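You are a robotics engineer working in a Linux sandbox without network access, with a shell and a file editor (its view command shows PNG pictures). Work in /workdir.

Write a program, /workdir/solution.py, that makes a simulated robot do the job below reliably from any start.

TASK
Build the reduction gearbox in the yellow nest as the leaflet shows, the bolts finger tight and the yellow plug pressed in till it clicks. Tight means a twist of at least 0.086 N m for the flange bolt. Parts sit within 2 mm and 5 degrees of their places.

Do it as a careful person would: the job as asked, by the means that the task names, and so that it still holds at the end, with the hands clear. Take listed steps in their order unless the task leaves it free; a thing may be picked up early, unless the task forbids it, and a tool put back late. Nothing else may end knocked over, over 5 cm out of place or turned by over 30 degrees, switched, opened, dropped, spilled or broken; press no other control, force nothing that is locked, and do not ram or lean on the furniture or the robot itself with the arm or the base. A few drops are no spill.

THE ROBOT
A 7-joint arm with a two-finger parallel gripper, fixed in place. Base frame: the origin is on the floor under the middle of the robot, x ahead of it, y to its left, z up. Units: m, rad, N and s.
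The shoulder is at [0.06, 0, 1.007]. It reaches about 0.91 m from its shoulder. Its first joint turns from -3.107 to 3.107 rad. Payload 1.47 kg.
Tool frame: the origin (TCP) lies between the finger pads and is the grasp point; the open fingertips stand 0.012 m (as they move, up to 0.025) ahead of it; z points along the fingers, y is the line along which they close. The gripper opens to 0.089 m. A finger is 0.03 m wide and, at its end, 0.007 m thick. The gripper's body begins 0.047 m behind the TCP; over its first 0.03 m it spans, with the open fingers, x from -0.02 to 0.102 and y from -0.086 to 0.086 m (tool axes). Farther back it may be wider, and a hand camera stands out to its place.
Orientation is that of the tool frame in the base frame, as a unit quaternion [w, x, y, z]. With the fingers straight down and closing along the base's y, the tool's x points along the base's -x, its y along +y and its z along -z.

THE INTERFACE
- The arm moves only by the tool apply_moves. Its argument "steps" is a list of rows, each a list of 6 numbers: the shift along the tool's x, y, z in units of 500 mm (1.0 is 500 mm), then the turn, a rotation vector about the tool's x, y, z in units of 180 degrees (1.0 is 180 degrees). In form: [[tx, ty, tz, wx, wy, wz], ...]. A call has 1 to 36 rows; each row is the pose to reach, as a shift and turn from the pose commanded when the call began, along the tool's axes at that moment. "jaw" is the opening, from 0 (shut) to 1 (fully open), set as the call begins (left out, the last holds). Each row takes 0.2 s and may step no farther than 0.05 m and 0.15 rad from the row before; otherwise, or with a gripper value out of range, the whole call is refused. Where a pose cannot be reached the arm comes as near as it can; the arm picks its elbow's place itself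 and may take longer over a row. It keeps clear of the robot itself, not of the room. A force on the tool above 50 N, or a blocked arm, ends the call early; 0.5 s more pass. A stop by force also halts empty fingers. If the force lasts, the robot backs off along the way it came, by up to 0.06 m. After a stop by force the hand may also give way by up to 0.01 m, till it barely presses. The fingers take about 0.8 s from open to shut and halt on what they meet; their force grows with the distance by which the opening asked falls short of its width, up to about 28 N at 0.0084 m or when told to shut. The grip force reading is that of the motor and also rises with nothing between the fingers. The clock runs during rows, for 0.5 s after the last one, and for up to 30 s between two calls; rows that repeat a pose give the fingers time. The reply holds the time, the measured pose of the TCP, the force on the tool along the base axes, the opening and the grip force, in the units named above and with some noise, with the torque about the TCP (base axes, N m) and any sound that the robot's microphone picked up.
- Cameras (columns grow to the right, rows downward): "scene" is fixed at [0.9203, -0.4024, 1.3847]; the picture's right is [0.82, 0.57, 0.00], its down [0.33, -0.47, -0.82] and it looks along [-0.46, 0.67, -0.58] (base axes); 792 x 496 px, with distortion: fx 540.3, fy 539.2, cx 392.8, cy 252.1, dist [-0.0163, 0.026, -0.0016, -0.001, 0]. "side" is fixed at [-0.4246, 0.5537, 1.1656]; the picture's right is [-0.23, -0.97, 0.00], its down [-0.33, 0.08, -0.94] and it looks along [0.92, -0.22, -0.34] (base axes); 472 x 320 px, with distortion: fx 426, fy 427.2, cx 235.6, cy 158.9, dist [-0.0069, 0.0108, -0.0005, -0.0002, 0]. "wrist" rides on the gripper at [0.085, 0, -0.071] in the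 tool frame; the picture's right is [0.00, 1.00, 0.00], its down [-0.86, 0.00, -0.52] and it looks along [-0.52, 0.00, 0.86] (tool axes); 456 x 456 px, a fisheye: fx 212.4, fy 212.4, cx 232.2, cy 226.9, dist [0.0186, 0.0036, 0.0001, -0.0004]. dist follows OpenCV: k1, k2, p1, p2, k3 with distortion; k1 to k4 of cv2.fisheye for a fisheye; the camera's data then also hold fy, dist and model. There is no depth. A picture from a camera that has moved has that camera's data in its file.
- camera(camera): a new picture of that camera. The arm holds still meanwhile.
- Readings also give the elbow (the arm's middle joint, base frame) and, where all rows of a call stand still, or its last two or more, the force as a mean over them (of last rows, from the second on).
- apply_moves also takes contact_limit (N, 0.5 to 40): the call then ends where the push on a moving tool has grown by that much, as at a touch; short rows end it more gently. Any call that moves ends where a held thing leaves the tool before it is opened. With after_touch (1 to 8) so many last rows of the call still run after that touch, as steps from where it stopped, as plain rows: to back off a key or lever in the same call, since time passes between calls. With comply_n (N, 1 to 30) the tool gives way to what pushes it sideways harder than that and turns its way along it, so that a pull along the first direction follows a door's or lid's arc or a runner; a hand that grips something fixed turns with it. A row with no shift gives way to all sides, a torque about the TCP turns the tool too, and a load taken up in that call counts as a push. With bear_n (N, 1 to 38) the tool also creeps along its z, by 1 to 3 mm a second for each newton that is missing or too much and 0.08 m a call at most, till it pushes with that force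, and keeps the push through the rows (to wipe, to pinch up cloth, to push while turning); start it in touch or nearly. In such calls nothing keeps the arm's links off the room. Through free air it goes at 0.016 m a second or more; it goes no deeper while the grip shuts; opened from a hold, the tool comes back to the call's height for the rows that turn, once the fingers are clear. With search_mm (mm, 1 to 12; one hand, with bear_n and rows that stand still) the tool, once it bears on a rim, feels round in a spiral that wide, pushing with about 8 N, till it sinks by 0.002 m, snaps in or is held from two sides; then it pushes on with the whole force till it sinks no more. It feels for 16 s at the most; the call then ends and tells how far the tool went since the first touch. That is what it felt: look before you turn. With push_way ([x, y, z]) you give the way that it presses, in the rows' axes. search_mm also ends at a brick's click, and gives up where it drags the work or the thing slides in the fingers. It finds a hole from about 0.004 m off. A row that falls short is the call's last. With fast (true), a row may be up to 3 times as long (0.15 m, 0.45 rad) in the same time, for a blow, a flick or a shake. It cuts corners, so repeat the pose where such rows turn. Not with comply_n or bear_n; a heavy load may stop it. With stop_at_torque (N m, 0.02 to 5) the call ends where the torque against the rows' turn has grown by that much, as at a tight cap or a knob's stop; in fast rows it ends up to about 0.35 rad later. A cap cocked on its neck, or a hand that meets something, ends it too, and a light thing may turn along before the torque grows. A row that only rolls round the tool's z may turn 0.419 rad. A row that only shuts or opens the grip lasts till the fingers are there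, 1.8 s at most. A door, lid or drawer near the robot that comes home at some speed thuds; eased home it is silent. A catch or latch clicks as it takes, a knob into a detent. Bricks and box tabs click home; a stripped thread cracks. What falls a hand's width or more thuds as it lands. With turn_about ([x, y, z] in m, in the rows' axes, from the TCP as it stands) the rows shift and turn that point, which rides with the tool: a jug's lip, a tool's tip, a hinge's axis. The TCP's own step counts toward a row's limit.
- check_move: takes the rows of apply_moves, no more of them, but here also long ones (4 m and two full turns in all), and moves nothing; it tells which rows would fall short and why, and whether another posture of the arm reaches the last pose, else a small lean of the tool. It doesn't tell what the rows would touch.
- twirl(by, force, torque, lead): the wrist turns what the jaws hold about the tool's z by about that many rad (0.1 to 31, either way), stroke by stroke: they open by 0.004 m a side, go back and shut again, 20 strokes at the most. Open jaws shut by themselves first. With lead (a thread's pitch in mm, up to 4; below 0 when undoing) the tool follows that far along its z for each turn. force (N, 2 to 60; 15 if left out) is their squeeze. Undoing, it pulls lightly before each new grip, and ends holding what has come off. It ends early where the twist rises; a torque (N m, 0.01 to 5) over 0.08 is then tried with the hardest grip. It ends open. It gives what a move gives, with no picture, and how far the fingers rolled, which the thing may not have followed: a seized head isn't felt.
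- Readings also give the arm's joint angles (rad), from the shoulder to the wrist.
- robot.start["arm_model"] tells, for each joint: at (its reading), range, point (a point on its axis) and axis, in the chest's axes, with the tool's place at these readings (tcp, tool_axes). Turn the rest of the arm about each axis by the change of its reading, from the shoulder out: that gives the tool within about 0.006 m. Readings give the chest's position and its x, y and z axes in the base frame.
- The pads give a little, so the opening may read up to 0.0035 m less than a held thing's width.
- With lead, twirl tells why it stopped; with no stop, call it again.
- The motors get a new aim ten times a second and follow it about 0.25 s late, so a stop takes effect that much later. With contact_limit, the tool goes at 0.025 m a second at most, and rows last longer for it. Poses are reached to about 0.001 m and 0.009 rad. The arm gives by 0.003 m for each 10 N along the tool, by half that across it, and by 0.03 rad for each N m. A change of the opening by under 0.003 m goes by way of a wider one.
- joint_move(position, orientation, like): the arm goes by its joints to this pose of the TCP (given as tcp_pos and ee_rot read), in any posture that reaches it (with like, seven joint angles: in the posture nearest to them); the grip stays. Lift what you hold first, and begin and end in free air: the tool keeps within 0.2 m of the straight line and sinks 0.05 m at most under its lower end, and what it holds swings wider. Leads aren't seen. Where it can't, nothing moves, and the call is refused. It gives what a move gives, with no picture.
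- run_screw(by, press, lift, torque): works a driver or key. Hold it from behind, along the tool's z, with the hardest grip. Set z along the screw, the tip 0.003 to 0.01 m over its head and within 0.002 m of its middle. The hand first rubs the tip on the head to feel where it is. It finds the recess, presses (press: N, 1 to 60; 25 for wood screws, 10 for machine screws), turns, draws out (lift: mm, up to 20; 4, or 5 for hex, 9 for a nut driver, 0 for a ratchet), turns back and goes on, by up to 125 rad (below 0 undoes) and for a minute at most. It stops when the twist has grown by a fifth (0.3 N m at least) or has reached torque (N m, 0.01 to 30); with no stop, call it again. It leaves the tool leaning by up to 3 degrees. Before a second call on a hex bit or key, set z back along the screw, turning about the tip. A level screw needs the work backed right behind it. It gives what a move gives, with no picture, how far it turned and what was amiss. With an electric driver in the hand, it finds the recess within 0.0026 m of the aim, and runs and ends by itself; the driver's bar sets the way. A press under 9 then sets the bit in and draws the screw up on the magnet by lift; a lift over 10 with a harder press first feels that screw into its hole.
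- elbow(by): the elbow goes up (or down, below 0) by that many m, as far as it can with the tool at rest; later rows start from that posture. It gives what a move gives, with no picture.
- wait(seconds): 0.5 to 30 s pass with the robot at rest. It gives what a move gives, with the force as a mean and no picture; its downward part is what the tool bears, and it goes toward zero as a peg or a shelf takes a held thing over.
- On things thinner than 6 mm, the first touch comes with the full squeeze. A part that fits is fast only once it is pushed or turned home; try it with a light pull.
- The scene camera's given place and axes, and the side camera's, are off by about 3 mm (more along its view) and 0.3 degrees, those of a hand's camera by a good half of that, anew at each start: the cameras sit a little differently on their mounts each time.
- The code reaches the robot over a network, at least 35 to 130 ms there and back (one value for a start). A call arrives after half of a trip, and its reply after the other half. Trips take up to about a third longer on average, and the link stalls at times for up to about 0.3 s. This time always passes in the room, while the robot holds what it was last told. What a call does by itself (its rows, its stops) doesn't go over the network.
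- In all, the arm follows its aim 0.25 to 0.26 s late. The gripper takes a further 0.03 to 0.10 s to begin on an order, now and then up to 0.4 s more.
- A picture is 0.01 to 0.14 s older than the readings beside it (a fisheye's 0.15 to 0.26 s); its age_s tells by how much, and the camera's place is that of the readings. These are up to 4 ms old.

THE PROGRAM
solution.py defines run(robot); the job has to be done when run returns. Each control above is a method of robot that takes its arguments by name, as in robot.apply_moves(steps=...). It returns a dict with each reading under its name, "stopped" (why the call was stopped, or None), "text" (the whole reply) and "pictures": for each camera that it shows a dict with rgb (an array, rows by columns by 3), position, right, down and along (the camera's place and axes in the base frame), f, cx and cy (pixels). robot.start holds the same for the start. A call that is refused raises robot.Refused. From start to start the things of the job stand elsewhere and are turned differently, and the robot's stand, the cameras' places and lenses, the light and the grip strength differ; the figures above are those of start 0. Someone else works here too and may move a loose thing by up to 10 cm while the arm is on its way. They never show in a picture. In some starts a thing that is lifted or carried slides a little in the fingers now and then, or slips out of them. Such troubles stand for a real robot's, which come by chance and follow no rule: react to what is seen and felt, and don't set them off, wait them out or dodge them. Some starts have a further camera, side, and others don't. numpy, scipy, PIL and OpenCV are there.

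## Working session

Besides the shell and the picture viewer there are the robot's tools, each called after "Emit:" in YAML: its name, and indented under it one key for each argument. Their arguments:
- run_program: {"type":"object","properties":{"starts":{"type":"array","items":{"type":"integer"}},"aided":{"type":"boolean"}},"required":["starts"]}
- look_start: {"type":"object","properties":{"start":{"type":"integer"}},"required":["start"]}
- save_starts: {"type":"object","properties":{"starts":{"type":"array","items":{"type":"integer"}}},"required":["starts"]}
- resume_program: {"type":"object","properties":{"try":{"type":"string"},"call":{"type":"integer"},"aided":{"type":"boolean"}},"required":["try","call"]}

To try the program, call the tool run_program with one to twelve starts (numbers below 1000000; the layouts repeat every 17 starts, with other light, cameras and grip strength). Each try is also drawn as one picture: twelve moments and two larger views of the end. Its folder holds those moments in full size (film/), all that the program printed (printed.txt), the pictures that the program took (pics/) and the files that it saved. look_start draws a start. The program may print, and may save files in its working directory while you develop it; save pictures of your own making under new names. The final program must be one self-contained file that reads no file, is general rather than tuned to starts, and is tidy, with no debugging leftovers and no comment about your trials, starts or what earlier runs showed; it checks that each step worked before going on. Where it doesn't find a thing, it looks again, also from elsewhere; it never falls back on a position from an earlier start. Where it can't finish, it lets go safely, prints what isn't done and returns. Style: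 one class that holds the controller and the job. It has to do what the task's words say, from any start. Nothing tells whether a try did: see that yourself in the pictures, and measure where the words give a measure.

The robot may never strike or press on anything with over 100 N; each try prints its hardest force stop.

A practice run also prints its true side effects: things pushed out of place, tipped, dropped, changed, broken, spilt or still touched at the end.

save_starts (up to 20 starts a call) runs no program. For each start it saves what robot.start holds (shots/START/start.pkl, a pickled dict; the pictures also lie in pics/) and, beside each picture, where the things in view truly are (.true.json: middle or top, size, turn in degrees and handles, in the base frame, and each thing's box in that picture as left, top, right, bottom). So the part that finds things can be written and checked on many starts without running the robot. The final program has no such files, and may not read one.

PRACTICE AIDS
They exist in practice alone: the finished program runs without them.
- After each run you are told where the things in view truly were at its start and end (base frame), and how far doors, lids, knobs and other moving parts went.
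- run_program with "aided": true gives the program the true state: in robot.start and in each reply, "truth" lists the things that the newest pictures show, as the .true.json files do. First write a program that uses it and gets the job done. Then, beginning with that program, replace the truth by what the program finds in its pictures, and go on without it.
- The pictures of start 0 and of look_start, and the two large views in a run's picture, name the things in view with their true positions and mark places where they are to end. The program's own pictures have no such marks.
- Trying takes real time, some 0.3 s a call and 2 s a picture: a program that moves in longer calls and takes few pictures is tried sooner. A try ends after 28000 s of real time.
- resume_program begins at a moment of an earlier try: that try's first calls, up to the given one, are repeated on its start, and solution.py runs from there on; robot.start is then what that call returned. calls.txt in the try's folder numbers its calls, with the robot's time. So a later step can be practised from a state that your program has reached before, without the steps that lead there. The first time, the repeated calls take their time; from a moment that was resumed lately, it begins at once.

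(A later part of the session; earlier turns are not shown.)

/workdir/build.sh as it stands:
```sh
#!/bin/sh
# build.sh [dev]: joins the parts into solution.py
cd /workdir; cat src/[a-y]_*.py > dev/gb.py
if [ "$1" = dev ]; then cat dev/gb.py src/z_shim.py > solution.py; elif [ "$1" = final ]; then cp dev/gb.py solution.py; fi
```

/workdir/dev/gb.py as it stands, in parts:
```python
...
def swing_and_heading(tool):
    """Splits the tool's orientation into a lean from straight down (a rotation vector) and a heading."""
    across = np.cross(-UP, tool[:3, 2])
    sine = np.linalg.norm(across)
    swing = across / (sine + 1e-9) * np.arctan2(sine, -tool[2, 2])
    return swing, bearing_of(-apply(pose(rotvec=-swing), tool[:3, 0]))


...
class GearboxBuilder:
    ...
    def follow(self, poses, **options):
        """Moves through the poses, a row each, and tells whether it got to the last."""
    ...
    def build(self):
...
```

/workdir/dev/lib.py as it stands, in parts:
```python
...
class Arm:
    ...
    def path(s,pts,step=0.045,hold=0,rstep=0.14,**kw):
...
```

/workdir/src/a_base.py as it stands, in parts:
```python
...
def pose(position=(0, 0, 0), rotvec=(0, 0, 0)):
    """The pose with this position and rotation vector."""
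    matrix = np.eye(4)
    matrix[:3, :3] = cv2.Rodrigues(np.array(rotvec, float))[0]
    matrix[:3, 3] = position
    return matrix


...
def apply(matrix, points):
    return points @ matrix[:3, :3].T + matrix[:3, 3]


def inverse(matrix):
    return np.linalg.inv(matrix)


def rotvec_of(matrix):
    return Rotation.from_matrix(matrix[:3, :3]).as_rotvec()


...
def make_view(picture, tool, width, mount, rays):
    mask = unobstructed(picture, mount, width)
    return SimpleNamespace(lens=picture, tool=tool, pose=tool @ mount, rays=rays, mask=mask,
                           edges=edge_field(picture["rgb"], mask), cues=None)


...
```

```bash
cd /workdir; cat > src/z_shim.py <<'EOF'

# ---- dev shim
import pickle, time, traceback, functools, os
SKIP_TWIRL = os.path.exists('/workdir/dev/SKIP_TWIRL')
np.set_printoptions(suppress=True, precision=1, linewidth=200)
_NAMES={'lower reducer case':'case','reducer cover':'cover','sealed ball bearing':'bearing','splined input shaft':'input shaft','short layshaft':'layshaft','plain drive shaft':'drive shaft','reducer gear':'gear','brass spacer tube':'spacer','black dowel':'dowel'}
_LOG = None
_S = SimpleNamespace(depth=0, calls=0, pics=0, truth=[])
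def _log(*a):
    global _LOG
    if _LOG is None: _LOG = open('log.txt', 'w')
    print(' ' * _S.depth + ' '.join(str(x) for x in a), file=_LOG, flush=True)
def _pose(M):
    sw, h = swing_and_heading(M)
    return f"{M[:3,3]} h{np.degrees(h):.0f} lean{np.degrees(np.linalg.norm(sw)):.0f}"
def _thing(t):
    if t is None: return 'None'
    s = f"{t.kind}{t.pose[:3,3]} tilt{np.degrees(t.tilt):.0f}"
    if hasattr(t, 'edges'): s += f" c{t.colour:.2f} e{t.edges:.2f} a{t.area:.0f}"
    return s
def _arg(a):
    if isinstance(a, np.ndarray) and a.shape == (4, 4): return _pose(a) if a[2,2] < 0 else str(a[:3,3])
    if isinstance(a, partial): return a.func.__name__
    if hasattr(a, 'hold'): return f"[{_thing(a.thing)} w{a.hold.width} tool {_pose(a.start@a.hold.tool)} -> {_pose(a.target@a.hold.tool)} worth {a.worth:.1f}]"
    if hasattr(a, 'seat'): return a.name
    if hasattr(a, 'kind'): return _thing(a)
    if hasattr(a, 'lens'): return f'pic{getattr(a,"n","")}'
    if isinstance(a, list): return f'list{len(a)}'
    if isinstance(a, (float, np.floating)): return f'{a:.2f}'
    return str(a)

class Dev(GearboxBuilder):
    def call(self, control, aim=None, **k):
        name = getattr(control, '__name__', '?')
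        if SKIP_TWIRL and 'by' in k and 'lead' in k:
            raise SystemExit
        try:
            return super().call(control, aim, **k)
        finally:
            r = self.reading; _S.calls += 1
            kk = {a: (len(b) if a == 'steps' else round(b, 2) if isinstance(b, float) else b) for a, b in k.items() if a not in ('push_way', 'position', 'orientation', 'like')}
            err = (self.tool - aim)[:3, 3] if aim is not None else ''
            F = np.array(r['wrist_force']) @ self.bench[:3, :3]
            extra = [l for l in r['text'].split('\n') if not l.startswith(('clock', 'tcp_pos', 'ee_rot', 'wrist_force', 'ft_torque', 'width', 'gripper_force', 'joint angles', 'elbow', 'chest', 'joints allow'))]
            _log(f". {r['clock']:.0f} {'jump' if 'position' in k else ''}{kk} {_pose(self.tool)} err{err} w{self.width:.1f} F{F} j{np.round(r['joint angles'],1)}", ' | '.join(extra)[:300])
    def snapshot(self):
        self.follow([self.aim] * 2)
        reply = self.robot.camera(camera="wrist"); picture = reply["pictures"]["wrist"]
        _S.pics += 1; _S.calls += 1; _S.truth = reply.get('truth', [])
        view = make_view(picture, self.tool, self.width, self.mount, self.rays); view.n = _S.pics
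        lens = {a: b for a, b in picture.items() if a != 'rgb'}
        os.makedirs('views', exist_ok=True)
        cv2.imwrite(f'views/{_S.pics}.png', np.ascontiguousarray(picture['rgb'][..., ::-1]))
        pickle.dump(dict(lens=lens, tool=self.tool, width=self.width, mount=self.mount, bench=self.bench, stand=self.stand, truth=_S.truth, case=self.case,
                         loose=[(t.kind, t.pose) for t in self.loose], built=[(t.kind, t.pose) for t in self.built]), open(f'views/{_S.pics}.pkl', 'wb'))
        _log(f'pic{_S.pics}')
        return view
    def versus(self, thing):
        c = [apply(inverse(self.bench), np.array(t['centre']) * 1e3) - thing.centre for t in _S.truth if _NAMES.get(t['name']) == thing.kind]
        return min(c, key=np.linalg.norm) if c else None
    def sight(self, view, thing, shift):
        seen = super().sight(view, thing, shift)
        _log('sight', _thing(thing), '=>', _thing(seen), 'true-seen', self.versus(seen or thing))
        return seen
    def measure_case(self, view):
        super().measure_case(view)
        _log('case', self.case[:3, 3], f'{np.degrees(rotvec_of(self.case)[2]):.2f}', 'true-seen', self.versus(self.built[0]), 'last', self.built[-1].kind, self.versus(self.built[-1]))
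    def survey(self, views):
        super().survey(views)
        for t in self.loose: _log('found', _thing(t))
        pickle.dump(dict(start={a: b for a, b in self.robot.start.items() if a != 'pictures'}, bench=self.bench, stand=self.stand, mount=self.mount, loose=[(t.kind, t.pose) for t in self.loose], built=[(t.kind, t.pose) for t in self.built]), open(f'survey{_S.pics}.pkl', 'wb'))

_fit = fit
def fit(*a, **k):
    r = _fit(*a, **k)
    if len(a[0]) == 1 and traceback.extract_stack(limit=2)[0].name != 'identify': _log('fit', traceback.extract_stack(limit=2)[0].name, _thing(r))
    return r

def _traced(name):
    f = getattr(Dev, name)
    def g(self, *a, **k):
        _log(f'> {name}', *map(_arg, a)); _S.depth += 1
        try:
            r = f(self, *a, **k)
            if r is not None and name != 'tour': _log('=', _arg(r))
            return r
        except RuntimeError as e:
            _log('!!', e); raise
        finally: _S.depth -= 1
    setattr(Dev, name, g)
for _n in 'tour pick let_go set_down insert feel_top fit_part check_seated tighten free_hand leave find_bench'.split(): _traced(_n)

def run(robot):
    b = Dev(robot)
    try: b.build()
    except SystemExit: print('stopped before twirl')
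    except Exception: traceback.print_exc(file=_LOG); print(traceback.format_exc()[-700:])
    print(f"clock {b.reading['clock']:.0f} calls {_S.calls} pics {_S.pics} cpu {time.process_time():.0f}")
EOF
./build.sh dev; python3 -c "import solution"
```

```text
(no output)
```

Emit:
run_program:
  starts: [6]
  aided: true

```text
start 6: the program ran to its end; ended at 353 s after 201 calls; force stops 0; side effects: none; picture: runs/018_start6/film.png
truly, at the start (base frame, m): lower reducer case middle [0.091, 0.415, 0.743], turned -58.0 degrees; reducer cover middle [0.173, 0.525, 0.757], turned -48.0 degrees; sealed ball bearing middle [0.253, 0.254, 0.736], turned 57.0 degrees; sealed ball bearing middle [0.539, -0.043, 0.736], turned -99.0 degrees; sealed ball bearing middle [0.482, 0.063, 0.736], turned 160.0 degrees; sealed ball bearing middle [0.533, 0.313, 0.736], turned 43.0 degrees; sealed ball bearing middle [0.447, 0.023, 0.736], turned -78.0 degrees; sealed ball bearing middle [0.699, 0.043, 0.736], turned 102.0 degrees; splined input shaft middle [0.546, 0.024, 0.774], turned 7.0 degrees; short layshaft middle [0.471, 0.318, 0.771], turned -43.0 degrees; plain drive shaft middle [0.611, 0.12, 0.784], turned -45.0 degrees; reducer gear middle [-0.005, 0.541, 0.736], turned -26.0 degrees; reducer gear middle [0.067, 0.613, 0.736], turned 117.0 degrees; brass spacer tube middle [0.351, 0.158, 0.739], turned -114.0 degrees; black dowel middle [0.388, 0.179, 0.741], turned 147.0 degrees; black dowel middle [0.459, 0.104, 0.741], turned 133.0 degrees
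truly, at the end (base frame, m): lower reducer case middle [0.375, 0.332, 0.755], turned -45.0 degrees; reducer cover middle [0.173, 0.525, 0.757], turned -48.0 degrees; sealed ball bearing middle [0.4, 0.303, 0.762], turned -44.0 degrees; sealed ball bearing middle [0.539, -0.043, 0.736], turned -99.0 degrees; sealed ball bearing middle [0.482, 0.063, 0.736], turned 160.0 degrees; sealed ball bearing middle [0.533, 0.313, 0.736], turned 43.0 degrees; sealed ball bearing middle [0.348, 0.357, 0.762], turned 52.0 degrees; sealed ball bearing middle [0.374, 0.33, 0.762], turned -127.0 degrees; splined input shaft middle [0.546, 0.024, 0.774], turned 7.0 degrees; short layshaft middle [0.204, 0.316, 0.759], turned -18.0 degrees; plain drive shaft middle [0.4, 0.303, 0.8], turned -15.0 degrees; reducer gear middle [-0.005, 0.541, 0.736], turned -26.0 degrees; reducer gear middle [0.067, 0.613, 0.736], turned 117.0 degrees; brass spacer tube middle [0.351, 0.158, 0.739], turned -114.0 degrees; black dowel middle [0.388, 0.179, 0.741], turned 147.0 degrees; black dowel middle [0.459, 0.104, 0.741], turned 133.0 degrees
Setback: the bearing could not be gripped.
Setback: the arm did not get where it was sent.
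Setback: the arm did not get where it was sent.
Setback: the arm did not get where it was sent.
Setback: the arm did not get where it was sent.
Setback: the arm did not get where it was sent.
Setback: the arm did not get where it was sent.
Setback: the arm did not get where it was sent.
Giving up, because the arm did not get where it was sent. Not done: fit the drive shaft's gear, fit the spacer, fit the layshaft, fit the layshaft's gear, fit the input shaft, fit an upper bearing, fit an upper bearing, fit an upper bearing, fit a dowel, fit a dowel, fit the cover, fit a bolt, fit a bolt, fit a bolt, tighten a bolt, tighten a bolt, tighten a bolt, fit the plug.
clock 353 calls 200 pics 37 cpu 55
```

```bash
cd /workdir; cut -c1-260 runs/018_start6/log.txt | sed -n '1,12p;50,150p'
```

```text
> find_bench
 > tour
  . 4 {'steps': 14, 'jaw': 1.0} [-345.1   -5.   210.4] h30 lean0 err[1.2 2.5 1. ] w88.7 F[ 0.4 -0.4 -1. ] j[ 1.1  0.4  0.4  1.7 -0.1  1.1 -1.3] mean force: [-0.25, 0.67, -0.04]
  . 5 {'steps': 2} [-344.8   -4.9  210.6] h30 lean0 err[1.6 2.6 1.2] w88.7 F[ 0.5 -0.6  0.6] j[ 1.1  0.4  0.4  1.7 -0.1  1.1 -1.3] mean force: [-0.05, -0.05, -0.24]
  pic1
  . 8 {'steps': 11, 'jaw': 1.0} [-127.1 -126.8  158.3] h30 lean0 err[-0.7  0.7 -1.1] w88.7 F[ 0.  -0.8  0.3] j[ 1.  -0.3  0.2  2.6  0.1  0.9 -1.8] mean force: [0.29, -0.76, -0.22]
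  . 9 {'steps': 2} [-127.3 -126.6  158.4] h30 lean0 err[-1.   0.9 -1. ] w88.7 F[-0.1  0.4 -0.3] j[ 1.  -0.3  0.2  2.6  0.1  0.9 -1.8] mean force: [0.12, -0.19, -0.02]
  pic2
  . 12 {'steps': 10, 'jaw': 1.0} [  92.9 -127.8  198.5] h30 lean0 err[-0.7 -0.3 -0.9] w88.7 F[ 0.  -0.1  0.2] j[ 0.7 -0.4 -0.2  2.6 -0.1  1.  -2.3] mean force: [-0.02, -0.52, 0.31]
  . 13 {'steps': 2} [  92.8 -127.8  198.4] h30 lean0 err[-0.8 -0.3 -1. ] w88.7 F[-0.2 -0.4 -0.5] j[ 0.7 -0.4 -0.2  2.6 -0.1  1.  -2.3] mean force: [0.12, -0.09, -0.37]
  pic3
  . 16 {'steps': 11, 'jaw': 1.0} [338.1  32.3 185.7] h20 lean10 err[-2.1 -0.5  0.5] w88.7 F[0.8 0.4 0.9] j[ 0.5  0.3 -0.3  1.8  0.   0.9 -2.5] mean force: [0.66, -0.09, 0.09]
 found dowel[116.6 -97.1   0. ] tilt0 c1.17 e0.64 a624
 found dowel[ 221.  -100.1    0. ] tilt0 c1.18 e0.63 a497
 found plug[-134.    69.2    0. ] tilt0 c1.00 e0.58 a1256
 found bolt[420.5 -97.2   0. ] tilt0 c0.94 e0.47 a1309
 found bolt[174.   88.2   0. ] tilt0 c1.07 e0.44 a944
 found bolt[ 40. -82.   0.] tilt0 c0.68 e0.42 a1539
 found layshaft[77.8 60.1 12. ] tilt0 c0.75 e0.29 a1754
 found input shaft[338.5 -94.9   0. ] tilt0 c0.85 e0.40 a3364
 found drive shaft[316.8  19.   10. ] tilt0 c0.93 e0.57 a2244
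> fit_part the case
 > pick [layshaft[77.8 60.1 12. ] tilt0 c0.75 e0.29 a1754 w15 tool [77.8 60.1 70.9] h-95 lean0 -> [-110.  -130.    58.9] h-70 lean0 worth 23.4]
  . 83 {'steps': 20, 'jaw': 0.34} [ 78.8  58.8 130.8] h-95 lean0 err[ 0.9 -1.3 -0.1] w30.3 F[-0.2  0.1 -0.2] j[ 1.   0.3 -0.4  2.   0.2  0.9 -0.1] 
  . 84 {'steps': 2} [ 78.2  58.7 130.1] h-95 lean0 err[ 0.3 -1.4 -0.8] w30.3 F[-0.1 -1.1 -0.3] j[ 1.   0.3 -0.4  2.   0.2  0.9 -0.1] mean force: [-0.17, -0.11, 0.04]
  pic13
  fit sight layshaft[78.6 60.4 12. ] tilt0 c0.94 e0.35 a639
  sight layshaft[77.8 60.1 12. ] tilt0 c0.75 e0.29 a1754 => layshaft[78.6 60.4 12. ] tilt0 c0.94 e0.35 a639 true-seen [-0.5 -0.5  0.5]
  fit has_left bearing[125.9  99.5   0. ] tilt0 c1.39 e0.64 a702
  fit has_left bolt[175.   88.2   0. ] tilt0 c1.08 e0.52 a704
  fit has_left bolt[ 39.7 -84.2   0. ] tilt0 c1.14 e0.45 a270
  . 85 {'steps': 1} [ 78.9  60.2 130.1] h-95 lean0 err[ 0.3 -0.2 -0.8] w30.3 F[-1.1 -0.2  0.2] j[ 1.   0.3 -0.4  2.   0.2  0.9 -0.1] 
  . 88 {'steps': 14, 'contact_limit': 5.0} [78.3 60.6 70.4] h-95 lean0 err[-0.3  0.2 -0.5] w30.3 F[ 0.6 -0.6  0.1] j[ 1.   0.4 -0.3  2.   0.2  0.7 -0.2] 
  . 90 {'steps': 1, 'jaw': 0.0} [78.3 60.6 70.4] h-95 lean0 err[-0.3  0.2 -0.5] w15.0 F[-1.  -0.7 -0.3] j[ 1.   0.4 -0.3  2.   0.2  0.7 -0.2] mean force: [0.09, 0.07, 0.06]
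 > set_down [-110. -130.    0.]
  . 93 {'steps': 12} [-109.6 -129.    79.9] h-70 lean0 err[0.5 0.8 1.5] w15.0 F[ 0.1  0.2 -0.7] j[ 1.2 -0.1 -0.1  2.7 -0.   0.6  0. ] mean force: [-0.46, 0.07, -0.84]
  . 94 {'steps': 5, 'contact_limit': 3.0} [-109.5 -130.1   63.2] h-70 lean0 err[ 0.5 -0.2  0.8] w15.0 F[ 0.1  0.8 -1.9] j[ 1.2 -0.  -0.1  2.7 -0.   0.5  0. ] 
  . 96 {'steps': 5, 'contact_limit': 3.0} [-109.9 -129.9   58.5] h-70 lean0 err[ 0.2 -0.   1.6] w15.0 F[ 0.1 -0.4  0.3] j[ 1.2 -0.  -0.1  2.7 -0.   0.5  0. ] stopped in row 4: the force on the tool changed by as much as was asked; the commanded pose now lies o
  > let_go
   . 97 {'steps': 1, 'jaw': 0.34} [-109.9 -129.9   58.5] h-70 lean0 err[0. 0. 0.] w31.2 F[ 0.1 -0.4  0. ] j[ 1.2 -0.  -0.1  2.7 -0.   0.5  0. ] mean force: [0.3, 0.04, 0.23]
   . 98 {'steps': 5} [-109.8 -130.5  128.6] h-70 lean0 err[ 0.1 -0.6  0.1] w31.2 F[-0.   0.1 -0.6] j[ 1.2 -0.2 -0.1  2.6 -0.   0.8  0. ] 
  . 99 {'steps': 2} [-110.3 -130.5  128.6] h-70 lean0 err[-0.4 -0.6  0.1] w31.2 F[ 0.5  0.2 -0.3] j[ 1.2 -0.2 -0.1  2.6 -0.   0.8  0. ] mean force: [0.18, -0.15, -0.15]
  pic14
  fit sight layshaft[-109.9 -130.     0. ] tilt0 c0.95 e0.26 a873
  sight layshaft[-110. -130.    0.] tilt0 => layshaft[-109.9 -130.     0. ] tilt0 c0.95 e0.26 a873 true-seen [ 0.6 -0.3  0.5]
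 > pick [case[-258.9 -142.1    0. ] tilt0 c0.98 e0.61 a23406 w84 tool [-239.7 -138.6   24. ] h-13 lean0 -> [18.   7.7 36. ] h-0 lean0 worth 22.0]
  . 103 {'steps': 15, 'jaw': 1.0} [-240.8 -139.5   84. ] h-13 lean0 err[-1.2 -0.9  0. ] w88.9 F[ 0.1 -0.1  0. ] j[ 1.4  0.1  0.1  2.5 -0.   0.6 -0.7] 
  . 104 jump{} [-239.8 -138.9   83.9] h-13 lean0 err[-0.1 -0.3 -0.1] w88.6 F[0.6 0.2 0. ] j[ 1.4  0.1  0.   2.5 -0.   0.6 -0.7] 
  . 105 {'steps': 2} [-239.8 -139.    83.7] h-13 lean0 err[-0.2 -0.4 -0.3] w88.9 F[ 0.  -0.3 -0.3] j[ 1.4  0.1  0.   2.5 -0.   0.6 -0.7] mean force: [0.03, -0.23, 0.17]
  pic15
  fit sight case[-258.8 -142.     0. ] tilt0 c0.99 e0.65 a16214
  sight case[-258.9 -142.1    0. ] tilt0 c0.98 e0.61 a23406 => case[-258.8 -142.     0. ] tilt0 c0.99 e0.65 a16214 true-seen [-0.4  1.7  0. ]
  fit has_left cover[-277.8   -5.7   -0. ] tilt0 c0.97 e0.53 a14278
  fit has_left layshaft[-109.3 -130.1    0. ] tilt0 c0.98 e0.30 a684
  . 106 {'steps': 1} [-239.8 -138.9   83.8] h-13 lean0 err[-0.3 -0.4 -0.2] w88.9 F[-0.5  0.1 -0.1] j[ 1.4  0.1  0.   2.5 -0.   0.6 -0.7] 
  . 109 {'steps': 14, 'contact_limit': 5.0} [-240.  -139.4   23.3] h-13 lean0 err[-0.5 -0.9 -0.7] w88.5 F[-1.2  0.1 -0.5] j[ 1.4  0.2  0.1  2.5 -0.   0.4 -0.6] 
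  . 111 {'steps': 1, 'jaw': 0.0} [-239.3 -139.7   23.9] h-13 lean0 err[ 0.2 -1.2 -0.1] w82.3 F[-1.1 -1.1  2.7] j[ 1.4  0.2  0.1  2.5 -0.   0.4 -0.7] mean force: [0.01, 0.8, 1.72]
 > insert the case [0. 0. 0.]
  . 114 {'steps': 14} [18.   7.7 70.5] h-0 lean0 err[-0.5 -0.   1.6] w82.3 F[ 0.   0.  -4.7] j[ 1.   0.3 -0.2  2.3  0.1  0.6 -1.7] mean force: [0.46, -0.14, -3.7]
  . 116 {'steps': 4, 'contact_limit': 5.0} [18.1  8.3 56.3] h-0 lean0 err[-0.4  0.6  0.9] w82.3 F[ 0.8 -0.2 -4.3] j[ 1.   0.3 -0.2  2.3  0.1  0.6 -1.7] 
  . 118 {'steps': 6, 'contact_limit': 5.0} [18.   7.7 35.9] h-0 lean0 err[-0.9  0.8  1.5] w82.3 F[-0.9 -0.6 -2. ] j[ 1.   0.3 -0.2  2.3  0.1  0.5 -1.7] stopped in row 6: the force on the tool changed by as much as was asked; the commanded pose now lies on the 
  . 119 {'steps': 4, 'bear_n': 8} [18.3  9.2 35.4] h-0 lean0 err w82.3 F[1.2 0.2 3.6] j[ 1.   0.3 -0.2  2.3  0.1  0.5 -1.7] mean force: [-1.12, -1.02, 3.47]
  = -0.58
 > let_go
  . 121 {'steps': 1, 'jaw': 1.0} [18.2  8.9 35.5] h-0 lean0 err[-0.1 -0.4  0.1] w88.7 F[-0.9 -0.2  0.8] j[ 1.   0.3 -0.2  2.3  0.1  0.5 -1.7] mean force: [0.22, -0.12, -0.42]
  . 122 {'steps': 5} [ 17.7  10.4 103.7] h-0 lean0 err[-0.6  1.2 -1.7] w88.7 F[-0.4  0.1 -0.2] j[ 1.   0.2 -0.2  2.2  0.1  0.7 -1.6] 
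 > check_seated the case [case[-258.9 -142.1    0. ] tilt0 c0.98 e0.61 a23406 w84 tool [-239.2 -138.7   23.9] h-13 lean0 -> [18.5  7.7 35.9] h-0 lean0 worth 22.0] True
  . 123 {'steps': 2} [ 17.6   9.8 103.3] h-0 lean0 err[-0.7  0.6 -2.1] w88.7 F[ 0.5 -0.1  0.6] j[ 1.   0.2 -0.2  2.2  0.1  0.7 -1.6] mean force: [-0.04, 0.07, 0.06]
  pic16
  fit measure_case case[-0.1  0.2 12. ] tilt0 c0.00 e0.64 a0
  case [-0.1  0.2 12. ] -0.32 true-seen [-1.1  1.8  0. ] last case [-1.1  1.8  0. ]
  fit check_seated case[-0.1  0.2 12. ] tilt0 c0.00 e0.64 a0
> fit_part a lower bearing
 > pick [bearing[433.6  27.5   0. ] tilt0 c1.22 e0.49 a948 w28 tool [433.6  27.5  32.7] h-130 lean0 -> [-37.6   0.4  58.7] h-0 lean0 worth 17.0]
  . 129 {'steps': 24, 'jaw': 0.43} [434.4  23.6  91.6] h-130 lean0 err[ 0.9 -3.9 -1.1] w38.4 F[0.6 0.4 0.2] j[ 0.5  0.8 -0.6  1.4  0.5  1.1 -0.3] 
  . 130 jump{} [433.5  27.4  92.4] h-130 lean0 err[-0.1 -0.1 -0.3] w38.4 F[ 0.4 -0.4  0.2] j[ 0.5  0.8 -0.6  1.4  0.5  1.1 -0.3] 
  . 131 {'steps': 2} [433.5  27.3  92.3] h-130 lean0 err[-0.1 -0.2 -0.4] w38.4 F[ 0.4 -0.4 -0.3] j[ 0.5  0.8 -0.6  1.4  0.5  1.1 -0.3] mean force: [0.12, 0.01, 0.06]
  pic17
  fit sight bearing[434.1  27.1   0. ] tilt0 c1.42 e0.50 a819
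  sight bearing[433.6  27.5   0. ] tilt0 c1.22 e0.49 a948 => bearing[434.1  27.1   0. ] tilt0 c1.42 e0.50 a819 true-seen [-0.4 -0.4  0.3]
  fit has_left bolt[420.5 -97.2   0. ] tilt0 c0.00 e0.00 a0
  fit has_left input shaft[338.5 -94.9   0. ] tilt0 c1.00 e0.40 a608
  fit has_left drive shaft[315.5  18.   10. ] tilt0 c0.60 e0.47 a200
  . 132 {'steps': 1} [434.4  26.7  93.3] h-130 lean0 err[ 0.3 -0.4  0.6] w38.4 F[-1.1  0.3  0.3] j[ 0.5  0.8 -0.6  1.4  0.5  1.1 -0.3] 
  . 135 {'steps': 14, 'contact_limit': 5.0} [433.2  27.4  32.8] h-130 lean0 err[-0.9  0.2  0.1] w38.4 F[-0.6 -0.2  0.1] j[ 0.5  0.9 -0.6  1.4  0.5  1.  -0.3] 
  . 136 {'steps': 1, 'jaw': 0.0} [433.2  27.4  32.8] h-130 lean0 err[-0.9  0.2  0.1] w0.0 F[-0.4  0.5  0.3] j[ 0.5  0.9 -0.6  1.4  0.5  1.  -0.3] mean force: [-0.25, -0.05, -0.07]
  . 138 {'steps': 1, 'jaw': 0.43} [433.2  27.4  32.9] h-130 lean0 err[-0.9  0.2  0.2] w38.0 F[-0.3  0.1 -0.1] j[ 0.5  0.9 -0.6  1.4  0.5  1.  -0.3] mean force: [-0.04, 0.36, -0.03]
  !! the bearing could not be gripped
 !! the bearing could not be gripped
> free_hand
 . 140 {'steps': 8} [435.6  27.4 149.2] h-130 lean0 err[ 1.5  0.2 -0.8] w38.0 F[-0.1 -0.1 -0.4] j[ 0.5  0.8 -0.6  1.3  0.4  1.2 -0.2] 
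> tour
 . 146 {'steps': 24, 'jaw': 1.0} [-236.1   39.3  151.5] h33 lean0 err[1.  0.4 1.5] w88.3 F[ 0.1 -0.6  0.3] j[ 1.2  0.4  0.1  1.8 -0.   1.  -1.7] 
 . 147 {'steps': 5, 'jaw': 1.0} [-302.2   43.5  195.1] h50 lean0 err[3.2 3.4 0.7] w88.3 F[ 0.7  0.6 -0.1] j[ 1.2  0.4  0.1  1.6 -0.1  1.1 -1.8] mean force: [0.01, 0.21, 0.11]
 . 148 {'steps': 2} [-301.9   43.6  194.9] h50 lean0 err[3.4 3.5 0.5] w88.3 F[0.7 0.1 0.1] j[ 1.2  0.4  0.1  1.6 -0.1  1.1 -1.8] mean force: [-0.02, -0.07, 0.09]
 pic18
 . 151 {'steps': 11, 'jaw': 1.0} [-85.  -79.8 145.3] h50 lean0 err[0.4 0.1 0.9] w88.3 F[-0.6 -0.5  0.9] j[ 1.  -0.1  0.   2.5  0.   0.8 -2.2] 
 . 152 {'steps': 2} [-85.2 -79.6 145.4] h50 lean0 err[0.2 0.3 1. ] w88.3 F[-0.6  0.8  0.2] j[ 1.  -0.1  0.   2.5  0.   0.8 -2.2] mean force: [0.1, -0.14, 0.16]
 pic19
 . 155 {'steps': 10, 'jaw': 1.0} [135.8 -79.7 184.9] h49 lean0 err[0.1 1.1 0.5] w88.3 F[-0.4 -0.2 -0.2] j[ 0.8 -0.2 -0.3  2.4 -0.1  0.9 -2.7] mean force: [0.04, -0.52, 0.0]
 . 156 {'steps': 2} [135.7 -80.  184.3] h49 lean0 err[ 0.   0.8 -0.1] w88.3 F[-0.2 -0.1  0.5] j[ 0.8 -0.2 -0.3  2.4 -0.1  0.9 -2.7] mean force: [0.14, 0.08, 0.28]
 pic20
 . 159 {'steps': 11, 'jaw': 1.0} [393.3  74.8 170.7] h30 lean10 err[-0.2  2.4  0.5] w88.3 F[ 0.1  0.  -0.6] j[ 0.5  0.6 -0.4  1.5  0.2  0.9 -2.8] mean force: [0.62, -0.03, 0.14]
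 . 160 {'steps': 2} [393.1  74.7 170.7] h30 lean10 err[-0.3  2.3  0.5] w88.3 F[ 0.1 -0.3 -0.7] j[ 0.5  0.6 -0.4  1.5  0.2  0.9 -2.8] mean force: [-0.15, -0.04, 0.29]
 pic21
 . 164 {'steps': 20, 'jaw': 1.0} [442.6  24.6 164.3] h-70 lean15 err[ 0.8 -0.4 -0.5] w88.3 F[ 0.  -0.1  0.9] j[ 0.4  0.7 -0.6  1.5  0.7  1.1 -1.5] mean force: [-0.37, 0.14, 0.14]
 . 165 {'steps': 2} [442.6  24.6 164.4] h-70 lean15 err[ 0.8 -0.4 -0.4] w88.3 F[-0.4  0.1 -0.1] j[ 0.4  0.7 -0.6  1.5  0.7  1.1 -1.5] mean force: [0.11, -0.01, 0.07]
 pic22
 . 168 {'steps': 10, 'jaw': 1.0} [218.7 -26.1 141.5] h-70 lean0 err[-0.4 -1.2 -2.9] w88.3 F[ 0.4  0.2 -1.1] j[ 1.1  0.2 -0.7  2.2  0.2  0.8 -0.9] 
 . 169 {'steps': 2} [218.6 -26.  141.7] h-70 lean0 err[-0.4 -1.2 -2.7] w88.3 F[-0.   0.3  0.3] j[ 1.1  0.2 -0.7  2.2  0.2  0.8 -0.9] mean force: [0.08, 0.24, 0.06]
 pic23
 . 172 {'steps': 11, 'jaw': 1.0} [-39.4  -7.8 162.1] h-70 lean15 err[-1.2 -2.8 -2.7] w88.3 F[-0.1 -0.9  1.4] j[ 1.3 -0.1 -0.4  2.5  0.   0.5 -0.3] mean force: [-0.66, 0.32, 0.17]
 . 173 {'steps': 2} [-39.2  -7.7 162.1] h-70 lean15 err[-1.  -2.7 -2.7] w88.3 F[-0.8 -1.1  0.9] j[ 1.3 -0.1 -0.4  2.5  0.   0.5 -0.3] mean force: [-0.04, 0.39, -0.33]
```

```bash
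cd /workdir; cat > dev/lg.sh <<'EOF'
#!/bin/sh
# lg.sh RUN FROM TO : log without tours
awk '/> tour/{t=1; match($0,/^ */); d=RLENGTH; print NR": "$0; next} t{match($0,/^ */); if(RLENGTH>d && $0 !~ /!!/) next; t=0} /found |fit has_left|fit sight|steps.: 2\}/{next} {print NR": "$0}' /workdir/runs/$1*/log.txt | awk -F: -v a=${2:-0} -v b=${3:-99999} '$1>=a && $1<=b' | sed -e "s/mean force: \[[^]]*\]//" -e "s/'//g" -e 's/  */ /g' -e 's/the force on the tool changed.*/TOUCH/' -e 's/contact_limit/cl/' | cut -c1-${W:-230}
EOF
chmod +x dev/lg.sh; dev/lg.sh 018 150
```

```text
186: > fit_part a lower bearing
187: > pick [bearing[ 269.6 -165.8 0. ] tilt0 c1.20 e0.44 a1412 w28 tool [ 269.6 -165.8 32.7] h-130 lean0 -> [-37.6 0.4 58.7] h-0 lean0 worth 17.0]
188: . 213 {steps: 13, jaw: 0.43} [ 268.7 -167.7 92.3] h-130 lean0 err[-0.8 -1.9 -0.4] w38.5 F[-0.5 -0.4 1.1] j[ 1.6 -0.5 -1.6 2.5 -0.7 0.8 0.5] 
190: pic30
192: sight bearing[ 269.6 -165.8 0. ] tilt0 c1.20 e0.44 a1412 => bearing[ 269.6 -165.8 0. ] tilt0 c1.33 e0.45 a918 true-seen [0.1 0.2 0.3]
197: . 215 {steps: 1} [ 268.4 -167.3 92. ] h-130 lean0 err[-1.1 -1.5 -0.7] w38.5 F[ 0. -0.7 -0.2] j[ 1.6 -0.5 -1.6 2.5 -0.7 0.8 0.5] 
198: . 218 {steps: 13, cl: 5.0} [ 268.9 -167. 32.2] h-130 lean0 err[-0.6 -1.1 -0.5] w38.5 F[-0.8 -0.4 0.7] j[ 1.9 -0.5 -1.9 2.5 -0.9 0.6 0.6] 
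199: . 220 {steps: 1, jaw: 0.0} [ 269. -167. 32.2] h-130 lean0 err[-0.6 -1.2 -0.5] w27.8 F[ 0.3 -0.3 0.8] j[ 1.9 -0.5 -1.9 2.5 -0.9 0.6 0.6] 
200: > insert a lower bearing [-37.5 0. 14. ]
201: . 224 {steps: 22} [-35.3 0.7 86.3] h-1 lean0 err[1. 0.4 0.1] w27.8 F[-0.1 -0.2 0. ] j[ 2.7 -0.8 -1.7 2.2 -1. 1.1 -0.8] 
202: . 226 {steps: 4, cl: 5.0} [-36.3 0.1 73.5] h-1 lean0 err[-0.1 -0.3 0.8] w27.8 F[ 0. -0.3 -0.2] j[ 2.8 -0.9 -1.8 2.2 -1. 1. -0.7] 
203: . 227 {steps: 5, cl: 5.0} [-35.5 0.4 63. ] h-0 lean0 err[ 0.8 -0.3 6.3] w27.8 F[ 0.1 -0.9 2.1] j[ 2.8 -0.9 -1.8 2.2 -1.1 1. -0.7] stopped in row 5: TOUCH
204: . 229 {steps: 4, bear_n: 8} [-35.5 0.4 63. ] h-0 lean0 err w27.8 F[ 1.3 -3.3 6.5] j[ 2.8 -0.9 -1.8 2.2 -1.1 1. -0.7] 
205: = 4.80
206: > let_go
207: . 230 {steps: 1, jaw: 0.39} [-35.5 0.4 63. ] h-0 lean0 err[0. 0. 0.] w34.6 F[-0. 0.8 0.4] j[ 2.8 -0.9 -1.8 2.2 -1.1 1. -0.7] 
208: . 232 {steps: 5} [-35.7 1.7 129.7] h-0 lean0 err[-0.2 1.3 -3.3] w34.6 F[-0.1 -0.4 -0.6] j[ 2.7 -0.8 -1.6 2.2 -0.9 1.1 -0.8] 
209: > check_seated a lower bearing [bearing[ 269.6 -165.8 0. ] tilt0 c1.20 e0.44 a1412 w28 tool [ 268.8 -166.8 32.2] h-130 lean0 -> [-36.3 0.4 58.2] h-0 lean0 worth 17.0] False
211: pic31
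212: fit measure_case case[ 0.3 0.7 12. ] tilt0 c0.00 e0.60 a0
213: case [ 0.3 0.7 12. ] -0.25 true-seen [-0.7 1.9 0. ] last bearing [ 0.7 -0.4 0.3]
214: fit check_seated bearing[-36.4 0.7 26. ] tilt0 c0.00 e0.57 a0
215: > feel_top bearing[-37.2 0.9 26. ] tilt0 0 15
216: . 235 {steps: 8, jaw: 0.0} [-35.1 0.2 79.3] h-0 lean0 err[ 2. -0.7 -2.9] w0.2 F[-0.3 -0.4 -0.1] j[ 2.8 -0.8 -1.8 2.2 -1. 1. -0.8] 
217: . 236 jump{} [-36.8 1.1 81.9] h-0 lean0 err[ 0.4 0.2 -0.3] w0.2 F[0.4 0.1 0.3] j[ 2.8 -0.8 -1.8 2.2 -1. 1. -0.8] 
218: . 238 {steps: 9, cl: 4.0} [-37. 0.9 62.3] h-0 lean0 err[ 0.2 -0. 4.1] w0.2 F[0.1 0.8 0.7] j[ 2.8 -0.9 -1.8 2.2 -1. 1. -0.7] stopped in row 9: TOUCH
219: . 240 {steps: 8, bear_n: 15} [-37.1 1.1 62.2] h-0 lean0 err w0.2 F[ 2.2 -5.7 13.8] j[ 2.8 -0.9 -1.8 2.2 -1.1 1. -0.7] 
221: = -0.01
222: > fit_part a lower bearing
223: > pick [bearing[372. 98.8 0. ] tilt0 c1.18 e0.49 a1841 w28 tool [372. 98.8 32.7] h-125 lean0 -> [ 0.3 0.7 58.7] h-0 lean0 worth 17.0]
224: . 247 {steps: 25, jaw: 0.43} [373.5 98.9 86.9] h-125 lean0 err[ 1.4 0.1 -5.8] w38.3 F[-0.4 0.3 -0.4] j[ 2.8 -1. -2.3 1.2 -0.7 1.2 0.4] 
225: . 248 jump{} [371.8 98.6 92.1] h-125 lean0 err[-0.3 -0.2 -0.6] w38.3 F[ 0.8 -0.3 0.9] j[ 2.8 -1. -2.3 1.2 -0.8 1.2 0.4] 
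227: pic32
229: sight bearing[372. 98.8 0. ] tilt0 c1.18 e0.49 a1841 => bearing[372.8 98.4 0. ] tilt0 c1.31 e0.54 a873 true-seen [-0.6 -0.3 0.3]
231: . 250 {steps: 1} [373.2 99. 92.7] h-125 lean0 err[ 0.4 0.6 -0. ] w38.3 F[-0.1 -0.4 -0.6] j[ 2.8 -1. -2.3 1.2 -0.8 1.2 0.4] 
232: . 254 {steps: 14, cl: 5.0} [373. 98.8 32.8] h-125 lean0 err[0.2 0.4 0.1] w38.3 F[-0.6 -0.1 0.7] j[ 2.8 -1.1 -2.3 1.2 -0.8 1.1 0.4] 
233: . 255 {steps: 1, jaw: 0.0} [373. 98.8 33.1] h-125 lean0 err[0.2 0.4 0.4] w27.6 F[ 0.2 -0.1 0.4] j[ 2.8 -1.1 -2.3 1.2 -0.8 1.1 0.4] 
234: > insert a lower bearing [ 0. 0. 14.]
235: . 260 {steps: 22} [ 1.5 0.3 83.9] h-0 lean0 err[ 1.6 -0.4 -3.2] w27.6 F[0.8 0.1 0.4] j[ 2.7 -0.9 -1.7 2.2 -1. 1.1 -0.8] 
236: . 261 {steps: 4, cl: 5.0} [-0. 0.5 72.9] h-0 lean0 err[ 0.1 -0.2 -0.7] w27.6 F[-0.4 0.2 -0.4] j[ 2.7 -0.9 -1.8 2.2 -1.1 1.1 -0.8] 
237: . 263 {steps: 5, cl: 5.0} [ 0.1 1. 64.8] h-1 lean0 err[0.3 0.1 7.2] w27.6 F[ 0.5 -0.2 -0.2] j[ 2.7 -0.9 -1.8 2.2 -1.1 1.1 -0.8] stopped in row 4: TOUCH
238: . 264 {steps: 4, bear_n: 8} [-0.4 0.7 63.8] h-0 lean0 err w27.9 F[-0.2 -4.7 7.2] j[ 2.7 -0.9 -1.8 2.2 -1.1 1.1 -0.8] 
239: = 4.70
240: > let_go
241: . 265 {steps: 1, jaw: 0.39} [-0.2 0.7 63.6] h-0 lean0 err[ 0.1 0. -0.2] w34.8 F[-0.8 -0.3 -0.6] j[ 2.7 -0.9 -1.8 2.2 -1.1 1.1 -0.8] 
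242: . 267 {steps: 5} [ 2.3 -1.4 132.7] h-1 lean0 err[ 2.7 -2.1 -1.1] w34.8 F[-0.4 0.3 0. ] j[ 2.6 -0.8 -1.6 2.2 -0.9 1.2 -0.9] 
243: > check_seated a lower bearing [bearing[372. 98.8 0. ] tilt0 c1.18 e0.49 a1841 w28 tool [372.3 99.1 33.1] h-125 lean0 -> [-0.1 0.7 59.1] h-0 lean0 worth 17.0] False
245: pic33
246: fit measure_case case[ 0.6 0.7 12. ] tilt0 c0.00 e0.65 a0
247: case [ 0.6 0.7 12. ] -0.25 true-seen [-1.1 2. 0. ] last bearing [-0.4 -0.1 0.3]
248: fit check_seated bearing[ 1.2 0.5 26. ] tilt0 c0.00 e0.57 a0
249: > feel_top bearing[ 0.6 0.7 26. ] tilt0 0 15
250: . 270 {steps: 8, jaw: 0.0} [ 0.9 -0.5 79.4] h-0 lean0 err[ 0.3 -1.2 -2.8] w0.1 F[-1.2 0.4 0.5] j[ 2.7 -0.9 -1.7 2.2 -1. 1.1 -0.8] 
251: . 271 jump{} [ 1. 1.1 82.4] h-0 lean0 err[0.3 0.4 0.2] w0.1 F[-1. -0.4 -0.4] j[ 2.7 -0.9 -1.7 2.2 -1. 1.1 -0.8] 
252: . 274 {steps: 10, cl: 4.0} [ 0.6 0.5 62.5] h-0 lean0 err[-0.1 -0.1 4.3] w0.1 F[ 0.1 -0.4 0.3] j[ 2.7 -0.9 -1.8 2.2 -1.1 1. -0.8] stopped in row 10: TOUCH
253: . 276 {steps: 8, bear_n: 15} [ 0.5 0.7 62.4] h-0 lean0 err w0.1 F[ 1.8 -6.6 13.5] j[ 2.7 -0.9 -1.8 2.2 -1.1 1. -0.8] 
255: = 0.19
256: > fit_part a lower bearing
257: > pick [bearing[ -30.9 -139.3 0. ] tilt0 c1.15 e0.54 a2013 w28 tool [ -30.9 -139.3 32.7] h-80 lean0 -> [38.1 0.5 58.7] h180 lean0 worth 17.0]
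258: . 282 {steps: 19, jaw: 0.43} [ -29.8 -138.6 87.2] h-80 lean0 err[ 1. 0.7 -5.5] w38.0 F[-0.1 -0.4 -0.4] j[ 2.1 -0.5 -1.2 2.7 -0.7 0.8 0.5] 
259: . 282 jump{} [ -31. -139. 92.5] h-80 lean0 err[-0.2 0.3 -0.2] w38.0 F[-0.1 0.3 -0.1] j[ 2. -0.5 -1.2 2.7 -0.7 0.8 0.5] 
261: pic34
263: sight bearing[ -30.9 -139.3 0. ] tilt0 c1.15 e0.54 a2013 => bearing[ -30.9 -139.3 0. ] tilt0 c1.26 e0.49 a837 true-seen [ 0.1 -0.2 0.3]
266: . 284 {steps: 1} [ -31.1 -138.9 92.5] h-80 lean0 err[-0.2 0.4 -0.2] w38.0 F[ 0.1 -0.5 0. ] j[ 2. -0.5 -1.2 2.7 -0.7 0.8 0.5] 
267: . 288 {steps: 14, cl: 5.0} [ -31.3 -138.7 31.5] h-80 lean0 err[-0.4 0.6 -1.2] w38.0 F[ 0.6 0.6 -0.6] j[ 2.4 -0.2 -1.6 2.8 -0.6 0.4 0.4] 
268: . 289 {steps: 1, jaw: 0.0} [ -31.4 -138.8 31.6] h-80 lean0 err[-0.5 0.5 -1.1] w27.9 F[ 0.6 -0.4 0.4] j[ 2.4 -0.2 -1.6 2.8 -0.6 0.4 0.4] 
269: > insert a lower bearing [37.5 0. 14. ]
270: . 293 {steps: 17} [39.5 0.7 84. ] h180 lean0 err[ 0.8 0.2 -1.6] w27.9 F[ 0.4 -0.4 -0.2] j[ 2.8 -0.4 -2.1 2.3 -0.5 0.8 1.9] 
271: . 294 {steps: 4, cl: 5.0} [38.2 -0. 71.4] h180 lean0 err[-0.6 -0.5 -0.7] w27.9 F[-0.3 0.1 -0.5] j[ 2.8 -0.5 -2.1 2.3 -0.6 0.8 2. ] 
272: . 296 {steps: 5, cl: 5.0} [39.2 0.7 59. ] h180 lean0 err[-0.1 -0.4 2.9] w27.9 F[-0.4 -0.4 1.3] j[ 2.8 -0.5 -2.1 2.2 -0.7 0.7 2. ] stopped in row 5: TOUCH
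273: . 297 {steps: 4, bear_n: 8} [39.1 0.7 58.9] h180 lean0 err w27.9 F[ 0.3 -3.8 8.2] j[ 2.8 -0.5 -2.1 2.2 -0.7 0.7 2. ] 
274: = 1.30
275: > let_go
276: . 299 {steps: 1, jaw: 0.39} [39.1 0.6 58.8] h180 lean0 err[ 0. -0.1 -0.1] w34.3 F[-1.1 -0.3 -0.8] j[ 2.8 -0.5 -2.1 2.2 -0.7 0.7 2. ] 
277: . 300 {steps: 5} [ 39.5 2.4 124.8] h180 lean0 err[ 0.4 1.7 -4.1] w34.5 F[ 0.1 0.8 -0.3] j[ 2.6 -0.4 -1.9 2.2 -0.5 0.9 1.9] 
278: > check_seated a lower bearing [bearing[ -30.9 -139.3 0. ] tilt0 c1.15 e0.54 a2013 w28 tool [ -31. -138.7 31.6] h-80 lean0 -> [38.8 0.5 57.6] h180 lean0 worth 17.0] False
280: pic35
281: fit measure_case case[ 0.9 0.1 12. ] tilt0 c0.00 e0.65 a0
282: case [ 0.9 0.1 12. ] -0.16 true-seen [-1.3 2.5 0. ] last bearing [0.1 0.5 0.3]
283: fit check_seated bearing[38.3 -0.2 26. ] tilt0 c0.00 e0.56 a0
284: > feel_top bearing[38.4 0. 26. ] tilt0 0 15
285: . 304 {steps: 8, jaw: 0.0} [37.3 -0. 81.4] h180 lean0 err[-1. -0.1 -0.8] w0.2 F[ 0.4 -0.1 0.3] j[ 2.8 -0.5 -2. 2.3 -0.6 0.8 2. ] 
286: . 304 jump{} [38. -0.5 82.4] h180 lean0 err[-0.3 -0.5 0.2] w0.2 F[-0.2 1.3 0.3] j[ 2.8 -0.5 -2. 2.3 -0.6 0.8 1.9] 
287: . 307 {steps: 9, cl: 4.0} [37.4 0.5 62.4] h180 lean0 err[-1. 0.4 4.2] w0.2 F[ 0.4 -0.2 1.6] j[ 2.8 -0.5 -2.1 2.3 -0.7 0.7 2. ] stopped in row 9: TOUCH
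288: . 309 {steps: 8, bear_n: 15} [37.1 1.3 62.1] h-180 lean0 err w0.2 F[ 0.4 -4.9 17.1] j[ 2.8 -0.5 -2.1 2.2 -0.7 0.7 2. ] 
290: = -0.11
291: > fit_part the drive shaft
292: > pick [drive shaft[316.8 19.3 10. ] tilt0 c0.95 e0.57 a2604 w11 tool [316.8 19.3 80.8] h-125 lean0 -> [38.4 0. 96.8] h-95 lean0 worth 23.4]
293: . 314 {steps: 15, jaw: 0.29} [317.3 17.8 133.5] h-125 lean0 err[ 0.6 -1.5 -7.3] w25.9 F[-0.3 -0.6 -0.8] j[ 2.4 -0.8 -2. 1.7 -0.8 1.2 0.5] 
294: . 315 jump{} [317.1 19.7 141.2] h-125 lean0 err[0.4 0.4 0.4] w25.9 F[ 1.2 0.6 -0.3] j[ 2.4 -0.8 -2. 1.7 -0.8 1.2 0.5] 
296: pic36
298: sight drive shaft[316.8 19.3 10. ] tilt0 c0.95 e0.57 a2604 => drive shaft[317.6 19.3 10. ] tilt0 c1.08 e0.65 a800 true-seen [-0.5 -0.3 0.2]
302: . 317 {steps: 1} [318. 19.2 139.9] h-125 lean0 err[ 0.4 -0.1 -0.9] w25.9 F[-0.3 0.1 -0.1] j[ 2.4 -0.8 -2. 1.7 -0.8 1.2 0.5] 
303: . 320 {steps: 14, cl: 5.0} [316.7 18.2 80.8] h-125 lean0 err[-0.8 -1.1 -0. ] w25.9 F[-0.3 -0.3 -0.1] j[ 2.5 -0.9 -2. 1.8 -0.9 1.1 0.6] 
304: . 322 {steps: 1, jaw: 0.0} [316.7 18. 80.8] h-125 lean0 err[-0.8 -1.3 -0. ] w11.8 F[-0.1 0.6 -0.3] j[ 2.5 -0.9 -2. 1.8 -0.9 1.1 0.6] 
305: > insert the drive shaft [37.5 -0. 14. ]
306: . 325 {steps: 12} [ 34.9 -1. 124.5] h-95 lean0 err[-3.4 0.5 0.2] w11.8 F[-0. 0.1 -1. ] j[ 2.5 -0.7 -1.7 2.2 -0.8 1. 0.6] 
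307: . 326 {steps: 4, cl: 5.0} [ 36.6 -0.3 110.4] h-95 lean0 err[-1.7 1.2 -0.4] w11.8 F[-0.8 0.1 -1. ] j[ 2.6 -0.7 -1.7 2.2 -0.9 1. 0.6] 
308: . 328 {steps: 5, cl: 5.0} [39.3 -2. 96.9] h-95 lean0 err[-0.8 0.7 1.6] w11.8 F[-0.8 0.8 0.4] j[ 2.6 -0.7 -1.8 2.2 -0.9 1. 0.6] stopped in row 5: TOUCH
309: . 329 {steps: 4, bear_n: 8} [39. -1.7 96.8] h-95 lean0 err w11.8 F[-0.4 -1.6 7.5] j[ 2.6 -0.7 -1.8 2.2 -0.9 1. 0.7] 
310: = 0.00
311: > let_go
312: . 330 {steps: 1, jaw: 0.29} [39.2 -2. 96.9] h-95 lean0 err[ 0.2 -0.2 0.1] w26.0 F[ 0.3 -1.3 0.1] j[ 2.6 -0.7 -1.8 2.2 -0.9 1. 0.6] 
313: . 332 {steps: 5} [ 39.9 -2.4 164.9] h-95 lean0 err[ 0.8 -0.7 -1.9] w26.0 F[ 0.9 -1.1 -0.4] j[ 2.4 -0.7 -1.5 2.2 -0.7 1.1 0.6] 
314: > check_seated the drive shaft [drive shaft[316.8 19.3 10. ] tilt0 c0.95 e0.57 a2604 w11 tool [315.9 18.1 80.8] h-125 lean0 -> [38.2 -1.5 96.8] h-95 lean0 worth 23.4] True
316: pic37
317: fit measure_case case[ 1.2 -0.1 12. ] tilt0 c0.00 e0.63 a0
318: case [ 1.2 -0.1 12. ] -0.44 true-seen [-0.9 2. 0. ] last drive shaft [-0.2 -0.5 0.3]
319: fit check_seated drive shaft[39.4 -0.9 26. ] tilt0 c0.00 e0.44 a0
320: > fit_part the drive shafts gear
321: > pick [gear[-416.2 -17.3 0. ] tilt0 c1.00 e0.57 a2868 w49 tool [-416.2 -17.3 28.7] h-45 lean0 -> [38.7 -0.4 69.7] h-95 lean0 worth 19.4]
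322: . 336 {steps: 17, jaw: 0.66} [-179.3 -7.7 151. ] h-71 lean0 err[236.8 9.6 62.3] w58.7 F[-0. 0.4 0.4] j[ 3.1 -0.9 -1.6 2. -1. 1.3 0.7] out of reach, approached as far as the arm can: row 8 (row 8: joint 1 at its end (1 is at t
323: !! the arm did not get where it was sent
324: !! the arm did not get where it was sent
325: > free_hand
326: . 337 {steps: 1} [-179.3 -7.8 151.2] h-71 lean0 err[ 0.1 -0.1 -0.8] w58.7 F[-0.6 -0.1 -1. ] j[ 3.1 -0.9 -1.6 2. -0.9 1.3 0.7] 
327: > tour
329: !! the arm did not get where it was sent
330: > free_hand
331: . 339 {steps: 1} [-181. -9.1 151.8] h-70 lean0 err[-0.3 -1. -0.2] w88.9 F[-0.7 0.1 -1.2] j[ 3.1 -0.9 -1.6 2. -1. 1.3 0.7] 
332: > tour
334: !! the arm did not get where it was sent
335: > free_hand
336: . 341 {steps: 1} [-182.2 -9.8 154.4] h-69 lean0 err[-0.8 -1.1 1.5] w88.9 F[0.4 0.1 0.5] j[ 3.1 -0.9 -1.6 2. -0.9 1.3 0.7] 
337: > tour
339: !! the arm did not get where it was sent
340: > free_hand
341: . 343 {steps: 1} [-182.4 -9.6 155.4] h-68 lean1 err[ 1.1 -0.3 -0.2] w88.9 F[-0.4 -0.1 0.7] j[ 3.1 -0.9 -1.6 2. -1. 1.3 0.7] 
342: > tour
344: !! the arm did not get where it was sent
345: > free_hand
346: . 345 {steps: 1} [-184.4 -9.1 156.8] h-67 lean1 err[-0.5 -0.2 -0.5] w88.9 F[ 0.4 0.1 -0.5] j[ 3.1 -0.9 -1.6 2. -1. 1.3 0.7] 
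347: > tour
349: !! the arm did not get where it was sent
350: > free_hand
351: . 347 {steps: 1} [-184.7 -9.4 157.2] h-67 lean1 err[-0.2 -0.1 -0.8] w88.9 F[ 0.7 0. -0.7] j[ 3.1 -0.9 -1.6 2. -1. 1.3 0.7] 
352: > tour
354: !! the arm did not get where it was sent
355: > leave
356: > free_hand
357: . 349 {steps: 1} [-184.1 -8.2 158.3] h-67 lean1 err[0.6 1.2 0.1] w88.9 F[-0.5 -0.2 -0.5] j[ 3.1 -0.9 -1.6 2. -0.9 1.3 0.7] 
358: . 352 {steps: 13, jaw: 1.0} [ 0.4 -250.6 249.7] h-90 lean0 err[0.4 4.4 0.3] w88.9 F[-0.1 -1. -1. ] j[ 1.9 -1.4 -0.6 2.7 -0.6 1.7 0.8] 
359: . 353 jump{} [ 0.5 -255. 249.2] h-90 lean0 err[ 0.5 -0. -0.2] w88.9 F[-0.4 0.1 -0.9] j[ 1.8 -1.3 -0.6 2.7 -0.6 1.7 0.8] 
```

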